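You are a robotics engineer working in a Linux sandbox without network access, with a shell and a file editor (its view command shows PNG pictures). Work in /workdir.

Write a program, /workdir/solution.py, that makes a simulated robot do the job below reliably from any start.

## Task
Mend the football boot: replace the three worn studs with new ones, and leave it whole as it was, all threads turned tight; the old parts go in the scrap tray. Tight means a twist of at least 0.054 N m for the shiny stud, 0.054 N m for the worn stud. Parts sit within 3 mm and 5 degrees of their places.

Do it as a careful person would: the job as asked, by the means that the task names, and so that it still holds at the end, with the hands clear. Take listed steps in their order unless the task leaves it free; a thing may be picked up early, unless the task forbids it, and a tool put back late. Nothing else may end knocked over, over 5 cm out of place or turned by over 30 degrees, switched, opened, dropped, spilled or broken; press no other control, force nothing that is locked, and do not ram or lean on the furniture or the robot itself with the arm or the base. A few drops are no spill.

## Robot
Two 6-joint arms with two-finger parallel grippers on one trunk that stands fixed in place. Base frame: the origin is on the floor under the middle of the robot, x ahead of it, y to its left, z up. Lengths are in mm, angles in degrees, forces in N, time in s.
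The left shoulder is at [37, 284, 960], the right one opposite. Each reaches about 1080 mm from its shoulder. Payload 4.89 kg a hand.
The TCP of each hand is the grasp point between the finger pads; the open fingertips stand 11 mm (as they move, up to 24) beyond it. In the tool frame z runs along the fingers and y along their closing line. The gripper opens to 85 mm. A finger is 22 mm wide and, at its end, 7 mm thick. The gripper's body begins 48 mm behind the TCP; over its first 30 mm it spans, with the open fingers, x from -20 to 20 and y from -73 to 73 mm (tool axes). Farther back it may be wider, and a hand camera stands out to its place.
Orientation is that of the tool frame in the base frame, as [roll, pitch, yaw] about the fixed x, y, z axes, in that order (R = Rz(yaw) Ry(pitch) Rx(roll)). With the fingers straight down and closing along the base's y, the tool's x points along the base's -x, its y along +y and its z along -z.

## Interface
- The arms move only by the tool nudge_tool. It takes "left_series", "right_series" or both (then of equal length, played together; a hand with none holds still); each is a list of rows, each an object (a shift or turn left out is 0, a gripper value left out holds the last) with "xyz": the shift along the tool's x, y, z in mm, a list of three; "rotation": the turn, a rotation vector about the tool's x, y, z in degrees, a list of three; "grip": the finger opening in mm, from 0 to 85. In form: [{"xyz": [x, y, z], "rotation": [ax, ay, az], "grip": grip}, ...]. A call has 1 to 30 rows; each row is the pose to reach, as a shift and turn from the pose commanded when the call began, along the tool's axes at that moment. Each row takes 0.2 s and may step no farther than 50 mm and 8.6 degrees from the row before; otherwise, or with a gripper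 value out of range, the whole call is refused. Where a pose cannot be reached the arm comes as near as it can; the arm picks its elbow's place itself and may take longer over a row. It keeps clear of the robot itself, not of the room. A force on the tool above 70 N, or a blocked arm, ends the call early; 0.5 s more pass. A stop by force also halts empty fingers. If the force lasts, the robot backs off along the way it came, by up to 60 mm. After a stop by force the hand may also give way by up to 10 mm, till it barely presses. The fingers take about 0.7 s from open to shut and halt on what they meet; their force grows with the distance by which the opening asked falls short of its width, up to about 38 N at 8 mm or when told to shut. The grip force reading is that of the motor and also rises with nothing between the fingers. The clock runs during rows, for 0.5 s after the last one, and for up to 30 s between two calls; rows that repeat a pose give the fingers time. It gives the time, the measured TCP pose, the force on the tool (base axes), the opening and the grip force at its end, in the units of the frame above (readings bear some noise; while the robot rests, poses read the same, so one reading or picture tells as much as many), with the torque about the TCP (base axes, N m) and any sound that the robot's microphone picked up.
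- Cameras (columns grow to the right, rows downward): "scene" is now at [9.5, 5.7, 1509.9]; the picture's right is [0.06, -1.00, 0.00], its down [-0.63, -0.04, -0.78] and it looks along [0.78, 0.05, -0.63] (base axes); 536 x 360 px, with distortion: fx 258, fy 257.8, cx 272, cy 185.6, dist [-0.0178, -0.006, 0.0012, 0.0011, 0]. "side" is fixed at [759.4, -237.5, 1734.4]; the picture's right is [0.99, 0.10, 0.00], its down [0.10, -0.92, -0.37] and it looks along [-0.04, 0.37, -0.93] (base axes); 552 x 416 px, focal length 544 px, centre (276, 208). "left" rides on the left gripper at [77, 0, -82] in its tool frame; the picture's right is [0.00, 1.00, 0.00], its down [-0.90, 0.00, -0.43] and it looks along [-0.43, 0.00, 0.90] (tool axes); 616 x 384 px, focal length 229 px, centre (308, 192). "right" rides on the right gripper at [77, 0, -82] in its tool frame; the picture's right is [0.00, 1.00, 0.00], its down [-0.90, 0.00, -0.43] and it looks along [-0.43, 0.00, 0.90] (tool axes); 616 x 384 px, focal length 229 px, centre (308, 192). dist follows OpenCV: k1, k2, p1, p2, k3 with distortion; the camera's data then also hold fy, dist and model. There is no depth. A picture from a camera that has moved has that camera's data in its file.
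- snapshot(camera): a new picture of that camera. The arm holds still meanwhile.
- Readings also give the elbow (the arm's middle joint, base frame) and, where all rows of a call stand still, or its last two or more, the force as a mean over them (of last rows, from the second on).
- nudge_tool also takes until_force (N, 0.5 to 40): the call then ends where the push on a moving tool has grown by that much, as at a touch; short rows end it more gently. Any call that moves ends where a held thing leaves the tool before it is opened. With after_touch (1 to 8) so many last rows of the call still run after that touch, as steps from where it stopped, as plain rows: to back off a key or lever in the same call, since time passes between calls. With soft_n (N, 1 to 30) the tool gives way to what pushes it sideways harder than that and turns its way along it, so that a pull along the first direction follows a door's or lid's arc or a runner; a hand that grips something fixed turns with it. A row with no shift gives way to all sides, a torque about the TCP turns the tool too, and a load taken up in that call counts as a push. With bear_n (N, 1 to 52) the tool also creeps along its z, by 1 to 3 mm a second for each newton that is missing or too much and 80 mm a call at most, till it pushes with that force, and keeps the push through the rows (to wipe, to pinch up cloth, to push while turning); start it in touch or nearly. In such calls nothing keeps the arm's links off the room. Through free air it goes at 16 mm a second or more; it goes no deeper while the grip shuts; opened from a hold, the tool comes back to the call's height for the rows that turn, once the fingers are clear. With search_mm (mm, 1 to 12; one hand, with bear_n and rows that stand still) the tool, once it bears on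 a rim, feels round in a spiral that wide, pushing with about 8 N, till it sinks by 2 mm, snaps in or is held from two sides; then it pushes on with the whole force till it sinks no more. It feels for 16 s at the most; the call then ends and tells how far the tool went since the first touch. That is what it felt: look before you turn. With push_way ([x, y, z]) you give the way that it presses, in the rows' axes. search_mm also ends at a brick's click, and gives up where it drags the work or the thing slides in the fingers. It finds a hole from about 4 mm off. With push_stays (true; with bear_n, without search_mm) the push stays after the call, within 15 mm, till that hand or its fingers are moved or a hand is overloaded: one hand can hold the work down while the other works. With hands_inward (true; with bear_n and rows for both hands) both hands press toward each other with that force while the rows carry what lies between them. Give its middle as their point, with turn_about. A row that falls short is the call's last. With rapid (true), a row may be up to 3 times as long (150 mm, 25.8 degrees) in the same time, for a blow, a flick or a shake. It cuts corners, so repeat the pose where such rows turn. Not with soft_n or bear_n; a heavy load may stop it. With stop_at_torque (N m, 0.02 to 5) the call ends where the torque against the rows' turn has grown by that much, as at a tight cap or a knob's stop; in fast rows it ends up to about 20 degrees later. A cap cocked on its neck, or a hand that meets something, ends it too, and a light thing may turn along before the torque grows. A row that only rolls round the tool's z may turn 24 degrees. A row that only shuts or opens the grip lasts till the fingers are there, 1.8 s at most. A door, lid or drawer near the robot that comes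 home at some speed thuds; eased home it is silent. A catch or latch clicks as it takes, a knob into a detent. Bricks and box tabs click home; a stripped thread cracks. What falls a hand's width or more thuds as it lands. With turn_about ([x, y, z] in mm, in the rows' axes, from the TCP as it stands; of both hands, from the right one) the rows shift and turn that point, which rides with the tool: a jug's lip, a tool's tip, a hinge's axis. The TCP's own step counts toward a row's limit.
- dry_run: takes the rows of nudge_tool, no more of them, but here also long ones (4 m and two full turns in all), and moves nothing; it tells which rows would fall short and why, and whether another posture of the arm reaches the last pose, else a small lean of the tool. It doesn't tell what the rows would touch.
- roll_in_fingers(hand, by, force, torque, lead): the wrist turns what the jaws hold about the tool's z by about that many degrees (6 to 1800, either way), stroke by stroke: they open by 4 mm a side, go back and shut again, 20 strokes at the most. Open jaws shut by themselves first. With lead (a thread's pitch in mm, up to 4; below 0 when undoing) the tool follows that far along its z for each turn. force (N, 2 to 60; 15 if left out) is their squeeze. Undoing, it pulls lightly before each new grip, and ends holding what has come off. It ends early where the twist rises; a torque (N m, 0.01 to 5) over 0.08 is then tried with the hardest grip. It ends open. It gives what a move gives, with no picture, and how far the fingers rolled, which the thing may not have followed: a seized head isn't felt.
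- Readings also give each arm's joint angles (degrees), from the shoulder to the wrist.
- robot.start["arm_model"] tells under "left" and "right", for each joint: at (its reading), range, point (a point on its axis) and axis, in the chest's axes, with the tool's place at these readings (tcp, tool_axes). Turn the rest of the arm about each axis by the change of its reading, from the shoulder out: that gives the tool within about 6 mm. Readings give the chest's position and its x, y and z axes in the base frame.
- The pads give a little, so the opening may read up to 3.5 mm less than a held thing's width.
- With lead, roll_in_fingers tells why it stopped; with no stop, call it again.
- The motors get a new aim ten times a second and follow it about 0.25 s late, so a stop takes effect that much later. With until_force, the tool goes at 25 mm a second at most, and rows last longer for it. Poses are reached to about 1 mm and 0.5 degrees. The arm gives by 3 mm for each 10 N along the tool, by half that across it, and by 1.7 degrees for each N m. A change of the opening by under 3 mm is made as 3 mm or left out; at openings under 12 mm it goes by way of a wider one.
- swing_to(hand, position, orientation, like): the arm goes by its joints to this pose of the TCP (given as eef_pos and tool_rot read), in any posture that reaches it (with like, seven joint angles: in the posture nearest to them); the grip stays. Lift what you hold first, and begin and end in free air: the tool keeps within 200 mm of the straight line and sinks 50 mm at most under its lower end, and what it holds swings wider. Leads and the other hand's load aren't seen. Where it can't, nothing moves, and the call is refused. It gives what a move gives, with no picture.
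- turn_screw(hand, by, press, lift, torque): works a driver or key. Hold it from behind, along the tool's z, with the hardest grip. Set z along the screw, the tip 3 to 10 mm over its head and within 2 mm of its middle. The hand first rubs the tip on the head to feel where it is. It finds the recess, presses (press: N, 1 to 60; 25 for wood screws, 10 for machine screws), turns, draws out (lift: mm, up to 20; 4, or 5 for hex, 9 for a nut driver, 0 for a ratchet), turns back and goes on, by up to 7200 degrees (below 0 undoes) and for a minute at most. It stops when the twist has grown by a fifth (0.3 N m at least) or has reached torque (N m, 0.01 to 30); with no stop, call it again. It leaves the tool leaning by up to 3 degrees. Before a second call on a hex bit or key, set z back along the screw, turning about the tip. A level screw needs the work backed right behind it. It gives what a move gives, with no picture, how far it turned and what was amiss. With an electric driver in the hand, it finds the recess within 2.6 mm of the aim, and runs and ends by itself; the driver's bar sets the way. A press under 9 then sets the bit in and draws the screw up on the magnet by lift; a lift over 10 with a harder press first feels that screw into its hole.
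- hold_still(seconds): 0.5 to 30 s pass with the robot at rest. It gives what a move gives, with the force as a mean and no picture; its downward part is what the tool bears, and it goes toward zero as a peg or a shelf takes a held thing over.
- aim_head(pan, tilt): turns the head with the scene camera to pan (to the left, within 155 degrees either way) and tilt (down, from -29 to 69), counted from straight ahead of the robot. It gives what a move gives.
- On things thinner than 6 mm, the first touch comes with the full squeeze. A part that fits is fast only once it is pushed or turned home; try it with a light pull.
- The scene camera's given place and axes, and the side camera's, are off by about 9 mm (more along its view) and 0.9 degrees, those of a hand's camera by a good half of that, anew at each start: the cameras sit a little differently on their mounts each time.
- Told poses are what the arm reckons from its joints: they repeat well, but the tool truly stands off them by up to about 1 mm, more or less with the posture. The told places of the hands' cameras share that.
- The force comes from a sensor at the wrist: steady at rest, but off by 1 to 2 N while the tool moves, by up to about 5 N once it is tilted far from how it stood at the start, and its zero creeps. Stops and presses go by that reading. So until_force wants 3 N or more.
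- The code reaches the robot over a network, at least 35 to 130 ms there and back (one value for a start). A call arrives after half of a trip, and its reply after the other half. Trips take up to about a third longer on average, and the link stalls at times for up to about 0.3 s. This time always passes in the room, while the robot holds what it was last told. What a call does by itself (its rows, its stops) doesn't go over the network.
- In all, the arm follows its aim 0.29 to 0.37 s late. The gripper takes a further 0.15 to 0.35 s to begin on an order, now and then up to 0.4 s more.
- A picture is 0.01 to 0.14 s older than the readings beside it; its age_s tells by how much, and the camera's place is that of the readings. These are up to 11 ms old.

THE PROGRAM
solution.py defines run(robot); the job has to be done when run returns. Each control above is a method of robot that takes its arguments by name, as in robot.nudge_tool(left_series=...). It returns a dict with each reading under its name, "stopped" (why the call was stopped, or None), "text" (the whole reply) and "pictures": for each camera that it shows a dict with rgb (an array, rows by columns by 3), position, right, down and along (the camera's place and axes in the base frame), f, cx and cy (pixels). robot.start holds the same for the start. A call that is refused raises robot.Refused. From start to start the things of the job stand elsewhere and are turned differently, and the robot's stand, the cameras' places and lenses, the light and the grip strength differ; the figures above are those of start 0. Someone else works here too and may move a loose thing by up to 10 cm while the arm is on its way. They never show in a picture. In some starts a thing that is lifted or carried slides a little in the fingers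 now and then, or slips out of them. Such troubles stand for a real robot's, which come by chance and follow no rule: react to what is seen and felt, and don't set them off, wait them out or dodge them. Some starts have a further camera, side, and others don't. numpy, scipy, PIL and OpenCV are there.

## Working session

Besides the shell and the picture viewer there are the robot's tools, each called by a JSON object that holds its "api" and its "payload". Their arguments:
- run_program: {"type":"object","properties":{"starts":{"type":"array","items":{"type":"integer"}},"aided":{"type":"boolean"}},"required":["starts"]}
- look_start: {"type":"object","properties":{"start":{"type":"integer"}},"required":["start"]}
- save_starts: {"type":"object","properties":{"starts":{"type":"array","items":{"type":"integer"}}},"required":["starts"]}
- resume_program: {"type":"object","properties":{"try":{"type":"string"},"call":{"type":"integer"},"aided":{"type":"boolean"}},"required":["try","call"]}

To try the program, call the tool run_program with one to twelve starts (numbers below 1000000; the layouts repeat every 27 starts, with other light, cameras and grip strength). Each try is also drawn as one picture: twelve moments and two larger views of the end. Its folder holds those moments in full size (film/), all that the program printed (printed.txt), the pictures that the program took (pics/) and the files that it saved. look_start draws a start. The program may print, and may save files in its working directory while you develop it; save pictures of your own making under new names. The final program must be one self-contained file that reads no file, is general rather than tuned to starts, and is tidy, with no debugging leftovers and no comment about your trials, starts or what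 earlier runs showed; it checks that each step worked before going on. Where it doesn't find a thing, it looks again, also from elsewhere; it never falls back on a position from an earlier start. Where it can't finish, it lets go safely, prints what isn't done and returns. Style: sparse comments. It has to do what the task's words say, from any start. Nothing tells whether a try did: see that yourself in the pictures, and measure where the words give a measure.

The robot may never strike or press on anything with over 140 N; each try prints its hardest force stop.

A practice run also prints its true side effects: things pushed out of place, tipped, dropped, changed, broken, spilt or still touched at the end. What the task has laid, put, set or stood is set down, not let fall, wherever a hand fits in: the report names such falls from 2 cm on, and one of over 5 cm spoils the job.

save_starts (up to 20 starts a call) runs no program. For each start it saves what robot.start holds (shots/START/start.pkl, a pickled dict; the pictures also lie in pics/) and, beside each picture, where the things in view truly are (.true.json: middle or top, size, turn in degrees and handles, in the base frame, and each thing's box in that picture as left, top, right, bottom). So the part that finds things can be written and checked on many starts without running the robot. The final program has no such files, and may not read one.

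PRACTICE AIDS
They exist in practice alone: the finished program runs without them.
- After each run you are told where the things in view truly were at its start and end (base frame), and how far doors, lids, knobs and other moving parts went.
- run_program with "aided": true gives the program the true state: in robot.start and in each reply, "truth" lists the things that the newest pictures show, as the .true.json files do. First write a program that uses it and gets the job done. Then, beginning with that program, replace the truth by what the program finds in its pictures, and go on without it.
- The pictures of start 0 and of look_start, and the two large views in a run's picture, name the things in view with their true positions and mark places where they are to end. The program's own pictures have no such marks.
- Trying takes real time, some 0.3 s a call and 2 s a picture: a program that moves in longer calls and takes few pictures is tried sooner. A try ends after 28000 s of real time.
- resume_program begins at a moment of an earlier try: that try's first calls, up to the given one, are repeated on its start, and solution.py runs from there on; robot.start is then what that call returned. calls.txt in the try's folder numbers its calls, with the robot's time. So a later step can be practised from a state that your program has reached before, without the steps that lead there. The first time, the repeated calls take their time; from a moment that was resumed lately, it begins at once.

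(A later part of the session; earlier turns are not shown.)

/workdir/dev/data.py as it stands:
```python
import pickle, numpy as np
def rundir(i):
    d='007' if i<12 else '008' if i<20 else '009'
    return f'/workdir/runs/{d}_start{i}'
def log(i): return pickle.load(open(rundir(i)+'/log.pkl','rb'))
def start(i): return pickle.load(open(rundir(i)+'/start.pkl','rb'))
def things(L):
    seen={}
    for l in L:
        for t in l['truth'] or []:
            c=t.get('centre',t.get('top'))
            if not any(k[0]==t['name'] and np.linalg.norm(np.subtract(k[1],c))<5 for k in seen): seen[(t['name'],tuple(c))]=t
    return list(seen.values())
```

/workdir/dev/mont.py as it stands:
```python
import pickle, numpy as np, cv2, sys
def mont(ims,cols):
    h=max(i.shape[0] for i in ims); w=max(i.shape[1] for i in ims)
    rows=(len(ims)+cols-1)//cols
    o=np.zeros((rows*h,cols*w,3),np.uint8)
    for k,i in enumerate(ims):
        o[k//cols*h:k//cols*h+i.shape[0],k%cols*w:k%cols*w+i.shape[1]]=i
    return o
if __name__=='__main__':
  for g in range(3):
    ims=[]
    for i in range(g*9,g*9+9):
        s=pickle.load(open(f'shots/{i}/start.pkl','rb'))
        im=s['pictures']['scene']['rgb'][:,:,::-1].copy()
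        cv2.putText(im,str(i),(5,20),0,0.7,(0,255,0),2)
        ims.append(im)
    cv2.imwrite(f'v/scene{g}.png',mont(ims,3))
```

View /workdir/runs/024_start10/film.png

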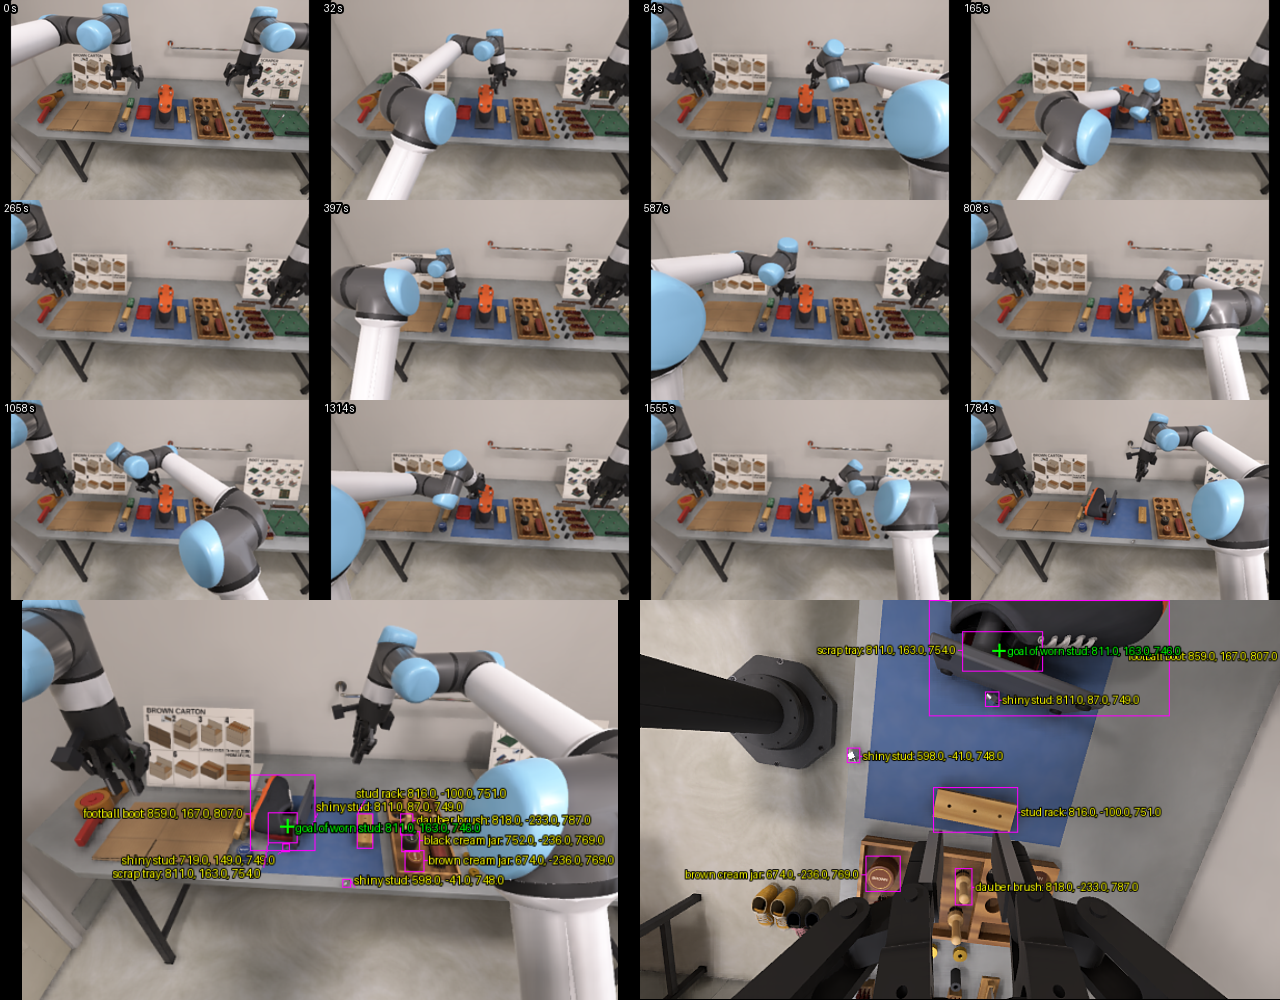

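```bash
cd /workdir; ls; ls src src_v17 dev; wc -l solution.py dev/final_v17.py; diff -r src src_v17 | head -400
```

```text
dev
pics
runs
shots
solution.py
src
src_v14
src_v15
src_v16
src_v17
start0
v
dev:
base.py
benches
build.py
cam.py
cand_r.pkl
cand_s.pkl
close.pkl
crops.py
data.py
e1.py
e10.py
e11.py
e12.py
e13.py
e14.py
e15.py
e16.py
e17.py
e2.py
e3.py
e4.py
e5.py
e6.py
e7.py
e8.py
e9.py
ed.py
fake.py
final_v17.py
handfig.py
handfig2.py
held.pkl
hook.py
hooks.py
lens.pkl
lens_ba.pkl
lib.py
m2.py
ml.py
mont.py
plant.py
summ.py
surveys.py
t1.py
t_211.py
t_298.py
t_298b.py
t_40.py
t_b.py
t_box.py
t_c.py
t_cal.py
t_cand.py
t_cand2.py
t_carve.py
t_carve2.py
t_carve3.py
t_col.py
t_cover.py
t_cover2.py
t_cover3.py
t_crop2.py
t_dim.py
t_empty.py
t_ev.py
t_f.py
t_fing.py
t_first.py
t_g.py
t_h.py
t_h10.py
t_h2.py
t_h3.py
t_h4.py
t_h5.py
t_h6.py
t_h7.py
t_h8.py
t_h9.py
t_l.py
t_l2.py
t_list.py
t_map.py
t_marg.py
t_mat.py
t_p.py
t_pad.py
t_plan.py
t_rect.py
t_sc.py
t_self.py
t_side.py
t_side2.py
t_side3.py
t_side4.py
t_sole.py
t_sole2.py
t_sole3.py
t_st.py
t_st2.py
t_st3.py
t_under.py
t_under2.py
t_v.py

src:
a_core.py
b_fit.py
c_calib.py
d_scene.py
e_plan.py
f_turn.py
g_job.py

src_v17:
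a_core.py
b_fit.py
c_calib.py
d_scene.py
e_plan.py
f_turn.py
g_job.py
  2041 solution.py
  1866 dev/final_v17.py
  3907 total
diff -r src/a_core.py src_v17/a_core.py
3d2
< import contextlib
21,24d19
< 
< 
< class NoWay(Trouble):
<     """A hand cannot get to a pose; it has not moved."""
diff -r src/b_fit.py src_v17/b_fit.py
9c9
<         self.hider = hider
---
>         self.pieces, self.hider = pieces, hider
diff -r src/d_scene.py src_v17/d_scene.py
60d59
<     UNDERSIDE = (10, 65, 105, 145, 160), (38, 64, 81, 100, 120)     # from the plate's middle toward the toe; height
88,90c87
<             outline = self.sole[::8]
<             upper = np.vstack([outline, (outline + outline.mean(0)) / 2])
<             boot = np.vstack([outline + 15 * UP, np.c_[upper[:, :2], self.underside(upper)]])
---
>             boot = np.vstack([self.sole[::8] + UP * rise for rise in (15, -75)])
120c117
<         """Enters something solid that reaches from the table, or from the boot's underside, up to a height."""
---
>         """Enters something solid that reaches from the table up to a height."""
126,133d122
<     def underside(self, points):
<         """Up to what height there is room under the boot, whose rounded upper hangs over the plate."""
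<         if "plate" not in self.boxes:
<             return np.zeros(len(points))
<         plate = self.boxes["plate"]
<         along, across, _ = ((points - plate.place) @ plate.axes).T
<         return self.mat + np.interp(along, *self.UNDERSIDE) + np.minimum(np.abs(across), 46) ** 2 / 85
< 
138d126
<         headroom = 0.8 * (self.underside(points.reshape(-1, 3)).astype(np.float32) - heights)
142,145c130,131
<                 beside, clear = distance.ravel()[index[low]], heights[low] - top
<                 if top > self.boss - 2 * self.BOSS:
<                     clear = np.maximum(clear, headroom[low])
<                 apart = np.where((beside > 0) & (clear > 0), np.sqrt(beside ** 2 + clear ** 2), np.maximum(beside, clear))
---
>                 beside, above = distance.ravel()[index[low]], heights[low] - top
>                 apart = np.where((beside > 0) & (above > 0), np.sqrt(beside ** 2 + above ** 2), np.maximum(beside, above))
163,164d148
<         if "plate" in self.boxes:
<             self.block("post", self.area([self.boxes["plate"].at(ring(29, 0, 16)) - 50 * self.boxes["plate"].axes[:, 0]]), self.mat + 45)
272c256
<         """Finds the base plate of the last; it lies nearer to the heel, and its x is turned toward the toe."""
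---
>         """Finds the base plate of the last."""
276,278c260
<         place = shape.search(near, places, axes, 1.5)
<         axes = axes @ turn(UP, 180 * ((place - middle) @ axes[:, 0] > 0))
<         self.boxes["plate"] = shape.fit(near, place, axes, [2, 2, 0, 0, 0, 1.2], count=240)
---
>         self.boxes["plate"] = shape.fit(near, shape.search(near, places, axes, 1.5), axes, [2, 2, 0, 0, 0, 1.2], count=240)
diff -r src/e_plan.py src_v17/e_plan.py
24,26c24,26
< def way_in(R, low=False):
<     """The way nearest to straight down that runs along the pads; under something low, the way the fingers point."""
<     return R[..., 2] if low else unit(R[..., 2, 1:2] * R[..., 1] - UP)
---
> def way_in(R):
>     """The way nearest to straight down that runs along the pads."""
>     return unit(R[..., 2, 1:2] * R[..., 1] - UP)
55,56c55,56
<     def route(self, goal, opening, margin=12):
<         """Straight legs from where the hand is to a pose, with a narrower margin if there is no other way."""
---
>     def route(self, goal, opening):
>         """Straight legs from where the hand is to a pose."""
63c63
<             return arm.reaches(P, R, 2)[2:].all() and gaps.min() >= min(margin, gaps[0] - 1.5, gaps[-1] - 1.5)
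---
>             return arm.reaches(P, R, 2)[2:].all() and gaps.min() >= min(12, gaps[0] - 1.5, gaps[-1] - 1.5)
70,71c70,71
<                           for back, away in ((0, 0), (50, 0), (30, 50), (0, 70)) for pull in (0, 70, 150)])
<             heights = bench.mat + 5 * margin, bench.mat + 110, bench.boss + 60, bench.boss + 110
---
>                           for back, away in ((0, 0), (50, 0), (30, 50)) for pull in (0, 70, 150)])
>             heights = bench.mat + 60, bench.mat + 110, bench.boss + 60, bench.boss + 110
75c75
<             return [(p, R)] + [(q, R) for q in P[arm.reaches(P, axes) & (room(P, axes) > margin + 2)] if length(q - p) > 15]
---
>             return [(p, R)] + [(q, R) for q in P[arm.reaches(P, axes) & (room(P, axes) > 14)] if length(q - p) > 15]
91,93c91
<         if margin > 4:
<             return self.route(goal, opening, 4)
<         raise NoWay("the %s hand finds no free way" % arm.side)
---
>         raise Trouble("the %s hand finds no free way" % arm.side)
95c93
<     def viewpoint(self, target, distance, taken, floor, leans=(0, 12, 24, 36)):
---
>     def viewpoint(self, target, distance, taken, floor):
98c96
<         R = leaning_hands(range(0, 360, 20), leans)
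---
>         R = leaning_hands(range(0, 360, 20), (0, 12, 24, 36))
101,102c99
<         novelty = np.min([between(sides, other) for other in taken] + [np.full(len(R), 38)], 0)
<         cost += 0.3 * between(sides, UP) - novelty
---
>         cost += 0.3 * between(sides, UP) - np.min([np.minimum(between(sides, other), 38) for other in taken] or [0], 0)
108,109c105
<             high = P[:, 2] + lowest(R, round(arm.width)) > floor
<             good = np.flatnonzero(arm.reaches(P, R, 20) & (sight.min(1) > 0) & high & (novelty > 6))
---
>             good = np.flatnonzero(arm.reaches(P, R, 20) & (sight.min(1) > 0) & (P[:, 2] + lowest(R, round(arm.width)) > floor))
113,114d108
<         if not found and max(leans) < 60:
<             return self.viewpoint(target, distance, taken, floor, (48, 60, 72))
147c141
<     def rate_grasps(self, stud, R, shift, opening, straight, low, most):
---
>     def rate_grasps(self, stud, R, shift, opening, straight, most):
169c163
<         back, lifted = P - HOVER * way_in(R, low), P + HOVER * UP
---
>         back, lifted = P - HOVER * way_in(R), P + HOVER * UP
180c174
<         """Grasps of a loose stud, the best first: (merit, place, axes, opening, way in).
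---
>         """Grasps of a loose stud, the best first: (merit, place, axes, opening).
182,183c176
<         Straight ones close square on the hexagon and leave the thread free to go into a socket.
<         Others come from above, or else low from the side."""
---
>         Straight ones close square on the hexagon and leave the thread free to go into a socket."""
185c178
<         axis, low = stud.axes[:, 2], attempt > 1
---
>         axis = stud.axes[:, 2]
191,193c184,185
<             lean = dice.normal(size=(6000, 3)) * [1, 1, 0] * (6 if low else 16)
<             pitch = low * dice.choice([-1, 1], len(lean)) * (18 * attempt + dice.uniform(-14, 4, len(lean)))
<             first = turn(lean, 1) @ hand_axes(dice.uniform(0, 360, len(lean)), pitch), dice.normal(size=(len(lean), 2)) * [4, 1]
---
>             lean = dice.normal(size=(6000, 3)) * [16, 16, 0]
>             first = turn(lean, 1) @ hand_axes(dice.uniform(0, 360, len(lean))), dice.normal(size=(len(lean), 2)) * [4, 1]
197,198c189,190
<                 keep, merit, P, sound = self.rate_grasps(stud, R, shift, opening, straight, low, 900 if R is first[0] else 400)
<                 found += [(merit[k], P[k], R[keep[k]], opening, way_in(R[keep[k]], low)) for k in np.flatnonzero(sound)]
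---
>                 keep, merit, P, sound = self.rate_grasps(stud, R, shift, opening, straight, 900 if R is first[0] else 400)
>                 found += [(merit[k], P[k], R[keep[k]], opening) for k in np.flatnonzero(sound)]
204c196
<         if not (found or straight) and attempt < 4:
---
>         if not (found or straight) and attempt < 3:
diff -r src/g_job.py src_v17/g_job.py
87a88,89
>                 self.travel(pose)
>                 views.append(self.arm.look())
89,91d90
<                 with contextlib.suppress(NoWay):
<                     self.travel(pose)
<                     views.append(self.arm.look())
287c286,287
<         _, p, R, opening, way = grasp
---
>         merit, p, R, opening = grasp
>         way = way_in(R)
293c293
<         print("pick %s lean %.0f open %d short %.1f" % (stud.middle.round(1), between(R[:, 2], -UP), opening, short), touched, arm.force)  #D
---
>         print("pick %s merit %.1f lean %.0f open %d short %.1f" % (stud.middle.round(1), merit, between(R[:, 2], -UP), opening, short), touched, arm.force)  #D
545,546c545,546
<         left = [words[s.state] for s in self.bench.sockets if s.state in words] + ["a worn stud is not in the tray"] * self.strays()
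<         return left or ["the last look did not bear the work out"] * (not self.inspected)
---
>         return ([words[s.state] for s in self.bench.sockets if s.state in words]
>                 + ["a worn stud is not in the tray"] * self.strays())
```

```bash
cd /workdir; ls runs | tail -30; tail -60 runs/024_start10/log.txt; tail -30 runs/024_start10/calls.txt | cut -c1-300
```

```text
018_start136
019_start126
020_start200
020_start201
020_start202
020_start203
020_start204
020_start205
020_start206
020_start207
020_start208
020_start209
020_start210
020_start211
021_start297
021_start298
021_start299
021_start300
021_start301
021_start302
021_start303
021_start304
021_start305
021_start306
021_start307
021_start320
022_start0
023_start298
024_start10
024_start4
PLANTED at [814. -28. 740.]
   loose new table [ 883.1 -126.7  752.2] t123 0.98; new plate [877.1  30.3 767.3] t146 0.73; new plate [811.2 -30.4 766.5] t79 0.72;
   loose new plate [814.6 -31.1 765.7] t107 0.59;
   loose new table [ 883.3 -127.2  750.5] t121 0.88; new plate [812.7 -31.  765.6] t95 0.85;
   loose
   loose new table [ 883.1 -127.3  750.9] t121 0.89;
   loose new table [ 883.5 -127.   751.5] t124 0.94;
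   loose
   loose
   loose new plate [880.1  35.3 765.3] t95 0.88;
   loose new plate [879.1  36.5 765.2] t77 0.75;
   loose new table [ 883.3 -127.5  750.7] t122 0.86;
   loose
Trouble: no new stud is to be seen
   track 6 0.83 [-0.3  0.1] 0.0
survey right 12 [-5.6 -0.6  3.5 -0.4  0.4 -0. ] boss 900.9 mat 740.1 {'plate': array([795.,  15.]), 'rack': array([818., -93.]), 'tray': array([816., 154.])} [('w', 715.9, -6.0), ('w', 830.6, 43.7), ('w', 890.7, -12.9), ('s', 830.6, -14.1), ('s', 890.2, 40.5), ('s', 715.7, 34.8)]
   loose new table [ 883.1 -127.2  751. ] t122 0.84; new plate [811.7 -30.8 766.7] t83 0.80;
   loose new plate [813.  -29.8 765.3] t90 0.87;
      true err [-0.2  1.  -1.7] tilt 90
pick [813.  -29.8 765.3] lean 34 open 33 short 3.3 True [0.4 0.7 1.4]
Trouble: the fingers did not get round a stud
   track 6 0.84 [0.8 0.1] -0.1
survey left 13 [  3.3  -0.4 -10.9  -0.1   0.2   0.1] boss 900.9 mat 740.1 {'plate': array([796.,  15.]), 'rack': array([819., -92.]), 'tray': array([818., 156.])} [('w', 716.6, -5.7), ('w', 831.5, 43.9), ('w', 891.5, -12.9), ('s', 831.3, -14.0), ('s', 891.0, 40.5), ('s', 716.5, 35.1)]
   loose new plate [811.7 -29.8 765. ] t90 0.69;
      true err [-1.6  1.  -2. ] tilt 90
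pick [811.7 -29.8 765. ] lean 34 open 33 short 3.5 True [ 0.1 -3.4  1.3]
Trouble: the fingers did not get round a stud
Trouble? RESULT (20, -42, 0) False 2 529
   track 6 0.78 [-0.6 -0.6] 0.1
survey left 12 [  3.3  -0.4 -10.9  -0.1   0.2   0.1] boss 900.9 mat 740.1 {'plate': array([795.,  14.]), 'rack': array([818., -93.]), 'tray': array([819., 154.])} [('w', 716.1, -6.4), ('w', 830.9, 43.3), ('w', 890.9, -13.4), ('s', 830.8, -14.6), ('s', 890.4, 40.0), ('s', 715.9, 34.4)]
   loose new plate [880.1  32.9 765.4] t90 0.83;
pick [880.1  32.9 765.4] lean 50 open 33 short 4.7 True [-0.8 -1.1  3.2]
Trouble planting the fingers did not get round a stud
   loose new plate [881.7  32.7 764.8] t101 0.88;
pick [881.7  32.7 764.8] lean 47 open 33 short 3.9 True [-1.3 -0.4  2.3]
Trouble planting the fingers did not get round a stud
   loose new table [ 882.7 -127.4  751.6] t125 0.64;
pick [ 882.7 -127.4  751.6] lean 6 open 29 short 0.0 True [-0.4 -0.4  0.2]
   held 0.98 w18.0 [-11.1   0.1  11.3] [ 0.76 -0.01  0.66] moved [-0.5 -1.  -0.6] 7
      true centre err (tool) [-0.2 -0.6  0.6] tilt 125 mine 132
PLANTED at [885. -22. 740.]
   loose new plate [884.   -5.6 768. ] t131 0.79; new plate [812.1 -30.  766.2] t84 0.74; new plate [878.8  37.1 768.3] t61 0.70;
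   loose new plate [878.6  37.4 765.5] t90 0.80; new plate [881.7 -12.2 767.7] t180 0.79;
      true err [-1.3  2.8 -2.5] tilt 166
pick [881.7 -12.2 767.7] lean 45 open 29 short 4.1 True [-0.4 -5.1  0.2]
Trouble: the fingers did not get round a stud
   track 6 0.83 [0.  0.5] 0.1
survey right 14 [-5.6 -0.6  3.5 -0.4  0.4 -0. ] boss 900.9 mat 740.1 {'plate': array([795.,  15.]), 'rack': array([818., -93.]), 'tray': array([818., 154.])} [('w', 716.1, -6.1), ('w', 830.8, 43.9), ('w', 891.0, -12.7), ('s', 830.8, -14.0), ('s', 890.4, 40.7), ('s', 715.9, 34.8)]
   loose new plate [882.  -12.2 768.1] t180 0.82;
      true err [-1.   2.8 -2.1] tilt 166
Trouble: the right hand finds no free way
   track 6 0.84 [-0.3 -0.2] 0.0
survey right 14 [-5.6 -0.6  3.5 -0.4  0.4 -0. ] boss 900.9 mat 740.1 {'plate': array([795.,  15.]), 'rack': array([818., -93.]), 'tray': array([817., 154.])} [('w', 715.8, -6.3), ('w', 830.5, 43.6), ('w', 890.7, -12.9), ('s', 830.6, -14.2), ('s', 890.1, 40.5), ('s', 715.6, 34.5)]
   loose new plate [882.7 -12.4 767.5] t180 0.71;
      true err [-0.3  2.6 -2.6] tilt 166
pick [882.7 -12.4 767.5] lean 57 open 25 short 3.2 True [ 0.  -6.2  0.6]
Trouble: the fingers did not get round a stud
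Trouble? RESULT (90, -35, 140) False 2 259
Trouble planting the right hand did not get through: None
wall 2181 cpu 549 sim 1783.6
725 1701.6 s snapshot
726 1703.8 s nudge_tool
727 1703.9 s snapshot
728 1706.9 s nudge_tool
729 1707.0 s snapshot
730 1709.2 s nudge_tool
731 1709.3 s snapshot
732 1711.9 s nudge_tool
733 1712.0 s snapshot
734 1715.3 s nudge_tool
735 1715.4 s snapshot
736 1719.1 s nudge_tool
737 1733.0 s nudge_tool
738 1733.1 s snapshot
739 1737.8 s nudge_tool
740 1737.9 s snapshot
741 1739.7 s nudge_tool
742 1739.8 s snapshot
743 1748.5 s nudge_tool
744 1751.6 s nudge_tool
745 1752.5 s nudge_tool
746 1753.5 s nudge_tool
747 1754.4 s nudge_tool
748 1758.8 s nudge_tool
749 1759.8 s nudge_tool
750 1761.3 s nudge_tool
751 1762.4 s hold_still
752 1763.9 s nudge_tool
753 1782.6 s nudge_tool
754 1783.6 s hold_still
```

```bash
cd /workdir; cp dev/final_v17.py solution.py; cat dev/lib.py; cat dev/plant.py; ls runs/024_start10 | head -20
```

```text
import sys, glob, pickle, time
sys.path.insert(0,'/workdir/dev')
import data
from mont import mont
for _f in sorted(glob.glob('/workdir/src/*.py')): exec(compile(open(_f).read(),_f,'exec'))
np.set_printoptions(precision=2,suppress=True,linewidth=170)
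class FakeRobot:
    def __init__(s,st): s.start=st
def logged_views(L,st,side='right',arm=None):
    arm=arm or Arm(FakeRobot(st),side); out=[]
    for l in L:
        if l['cam']!=side: continue
        arm.read(l['state']); v=View(l['pic'],arm); v.truth=l['truth']; v.tag=l['tag']; out.append(v)
    return arm,out
def load(i,cal=True):
    L=data.log(i); st=data.start(i); arm,V=logged_views(L,st)
    if cal:
        arm.lens=pickle.load(open('/workdir/dev/lens.pkl','rb'))[i]
        for v in V: v.aim(arm.lens)
    return arm,V,data.things(L),st
def bench(i):
    arm,V,T,st=load(i)
    b=np.array([t for t in T if t['name']=='football boot'][0]['centre']); b[2]=870
    B=Bench(b+[20,-15,0]); B.find_sockets(V); B.find_plate(V)
    if B.find_box(V,'rack'): B.mat=B.boxes['rack'].place[2]
    B.find_box(V,'tray'); B.find_clutter(V); B.enter()
    return arm,V,T,B,st
def overlay(v,th,size=22,z=6,centre=None,draw=True):
    c=v.pixels(th.at(th.shape.middle) if centre is None else centre); x0,y0=np.rint(c).astype(int)-size
    M=np.array([[z,0,-x0*z+(z-1)/2],[0,z,-y0*z+(z-1)/2]],float)
    im=cv2.warpAffine(np.ascontiguousarray(v.rgb[:,:,::-1]),M,(2*size*z,)*2,flags=cv2.INTER_CUBIC)
    if draw:
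        s=th.shape; eye=(v.place-th.place)@th.axes
        a,b=(f@eye>np.sum(f*s.place,1) for f in (s.left,s.right)); sh=np.where(s.smooth,a^b,a|b)
        if s.hider: sh&=~s.hider(s.place,eye[None].astype(np.float32))[0]
        for p in v.pixels(th.at(s.place[sh])): cv2.circle(im,tuple(np.rint(M@[*p,1]).astype(int)),1,(0,255,0),-1)
    return im
def label(im,t): cv2.putText(im,t,(2,14),0,0.45,(0,255,255),1); return im
def save_bench(B,fn):
    d=dict(B.__dict__); d['boxes']={k:(b.place,b.axes) for k,b in B.boxes.items()}
    d['sockets']=[s.__dict__ for s in B.sockets]; d['loose']=[{**s.__dict__,'shape':s.shape is NEW} for s in B.loose]
    d['blocks']={k:v for k,v in B.blocks.items() if 'clutter' in k}
    pickle.dump(d,open(fn,'wb'))
def load_bench(fn):
    d=pickle.load(open(fn,'rb')); B=Bench.__new__(Bench); B.__dict__.update(d)
    B.boxes={k:Thing(box_shape(B.SIZES[k]),*v) for k,v in d['boxes'].items()}
    def mk(c,x):
        o=c.__new__(c); o.__dict__.update(x); return o
    B.sockets=[mk(Socket,s) for s in d['sockets']]; B.loose=[mk(Thing,{**s,'shape':NEW if s['shape'] else WORN}) for s in d['loose']]
    B.enter(); return B
import re, os
def runlog(run):
    d='/workdir/runs/'+run; L=pickle.load(open(d+'/log.pkl','rb')); i=int(run.split('start')[1])
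    st=data.start(i%27); arms={s:Arm(FakeRobot(st),s) for s in('left','right')}
    for l in open(d+('/log.txt' if os.path.exists(d+'/log.txt') else '/printed.txt')):
        m=re.match(r'survey (\w+) \d+ \[(.*?)\]',l)
        if m: arms[m[1]].lens=np.array(m[2].split(),float)
    files=sorted((f for f in glob.glob(d+'/pics/*.png') if not os.path.basename(f).startswith('000')),key=lambda f:int(os.path.basename(f).split('_')[0]))
    if len(files)!=len(L): print('pics',len(files),'log',len(L))
    for l,f in zip(L,files): l['file']=f
    def view(l):
        a=arms[l['cam']]; a.read(l['state']); f=l['file']; assert l['cam'] in f
        v=View({**l['pic'],'rgb':cv2.imread(f)[:,:,::-1].copy()},a); v.truth=l['truth']; v.n=l['n']; return v
    return [l for l in L if 'file' in l],view
def tstuds(l): return [t for t in l['truth'] or [] if 'stud' in t['name'] and 'rack' not in t['name'] and 'centre' in t]
import zlib, io
def unpick(fn,robot=None):
    u=pickle.Unpickler(io.BytesIO(zlib.decompress(open(fn,'rb').read()))); u.persistent_load=lambda k: robot if k=='robot' else globals()[k.split()[-1]]
    return u.load()
def states(run): return sorted((int(f.split('_')[-1][:-2]),f) for f in glob.glob('/workdir/runs/'+run+'/state_*.z'))
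class Refused(Exception): pass
import __main__; __main__.Refused=Refused

def plant(job,dx,dy,yaw):
    B=job.bench; plate=B.boxes['plate']; m=plate.at([dx,dy,0]); on=abs(dx)<110 and abs(dy)<60
    lev=B.mat+15*on; ax=turn(UP,yaw)@turn([0,1,0],90); p=m-ax@NEW.middle; p[2]=lev+8
    ghost=B.lying(Thing(NEW,p,ax,0.9),'plate' if on else 'table',lev)
    arm=job.arms[0 if dy>0 else 1]
    B.enter(); G=Planner(B,arm).grasps(ghost,False)
    if not G: print('no plant grasp'); return None
    job.search(NEW); near=job.nearest_arm; arms=job.arms
    stud=max(job.wanted(NEW),key=lambda s:job.ease(s,arm,None)); job.use(arm)
    stud=min(job.look_for_loose(stud.middle,50,job.pictures(stud.middle+8*UP,150,3)),key=lambda s:length(s.middle-stud.middle))
    job.pick_up(stud); job.look_at_held(); B.enter()
    _,p,R,opening,way=G[0]; h=arm.held.carried_by(p,R); p=p+max(0,lev+1-h.at(NEW.hull)[:,2].min())*UP+UP
    try: job.travel((p-HOVER*way,R))
    except NoWay: print('no plant way'); job.lay_out(); return None
    arm.touch(p+np.r_[-HOVER:0.1:3][:,None]*way,R); arm.held=None
    arm.play([(arm.p,arm.R,25),(arm.p,arm.R),(arm.p,arm.R)]); arm.go(arm.p-HOVER*way,step=6); arm.set_grip(28)
    print('PLANTED at',m.round()); return m
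def _run(robot):
    global CAP; CAP=20000
    job=Job(robot); job.glance(); job.use(job.nearest_arm(job.bench.boot_frame()[0])); B=job.bench; wanted=job.wanted
    for t in TARGETS:
        job.wanted=wanted
        try: m=plant(job,*t)
        except Trouble as e: print('Trouble planting',e); job.free_hand(); continue
        if m is None: continue
        old=list(B.loose); job.wanted=lambda shape:[s for s in wanted(shape) if all(length(s.middle-o.middle)>15 for o in old)]
        B.phantoms=[]; B.awkward=[]; B.bar=0.57; t0=robot.last['time']; ok=False
        for k in range(3):
            try:
                job.use(job.nearest_arm(B.boot_frame()[0])) if not job.surveyed else 0
                s=job.choose_loose(NEW); job.pick_up(s); job.look_at_held(); job.lay_out(); ok=True; break
            except Trouble as e: print('Trouble:',e); job.surveyed=False; job.free_hand()
        print('Trouble? RESULT',t,ok,k,round(robot.last['time']-t0))
calls.txt
film
film.png
log.pkl
log.txt
pics
printed.txt
solution.py
```

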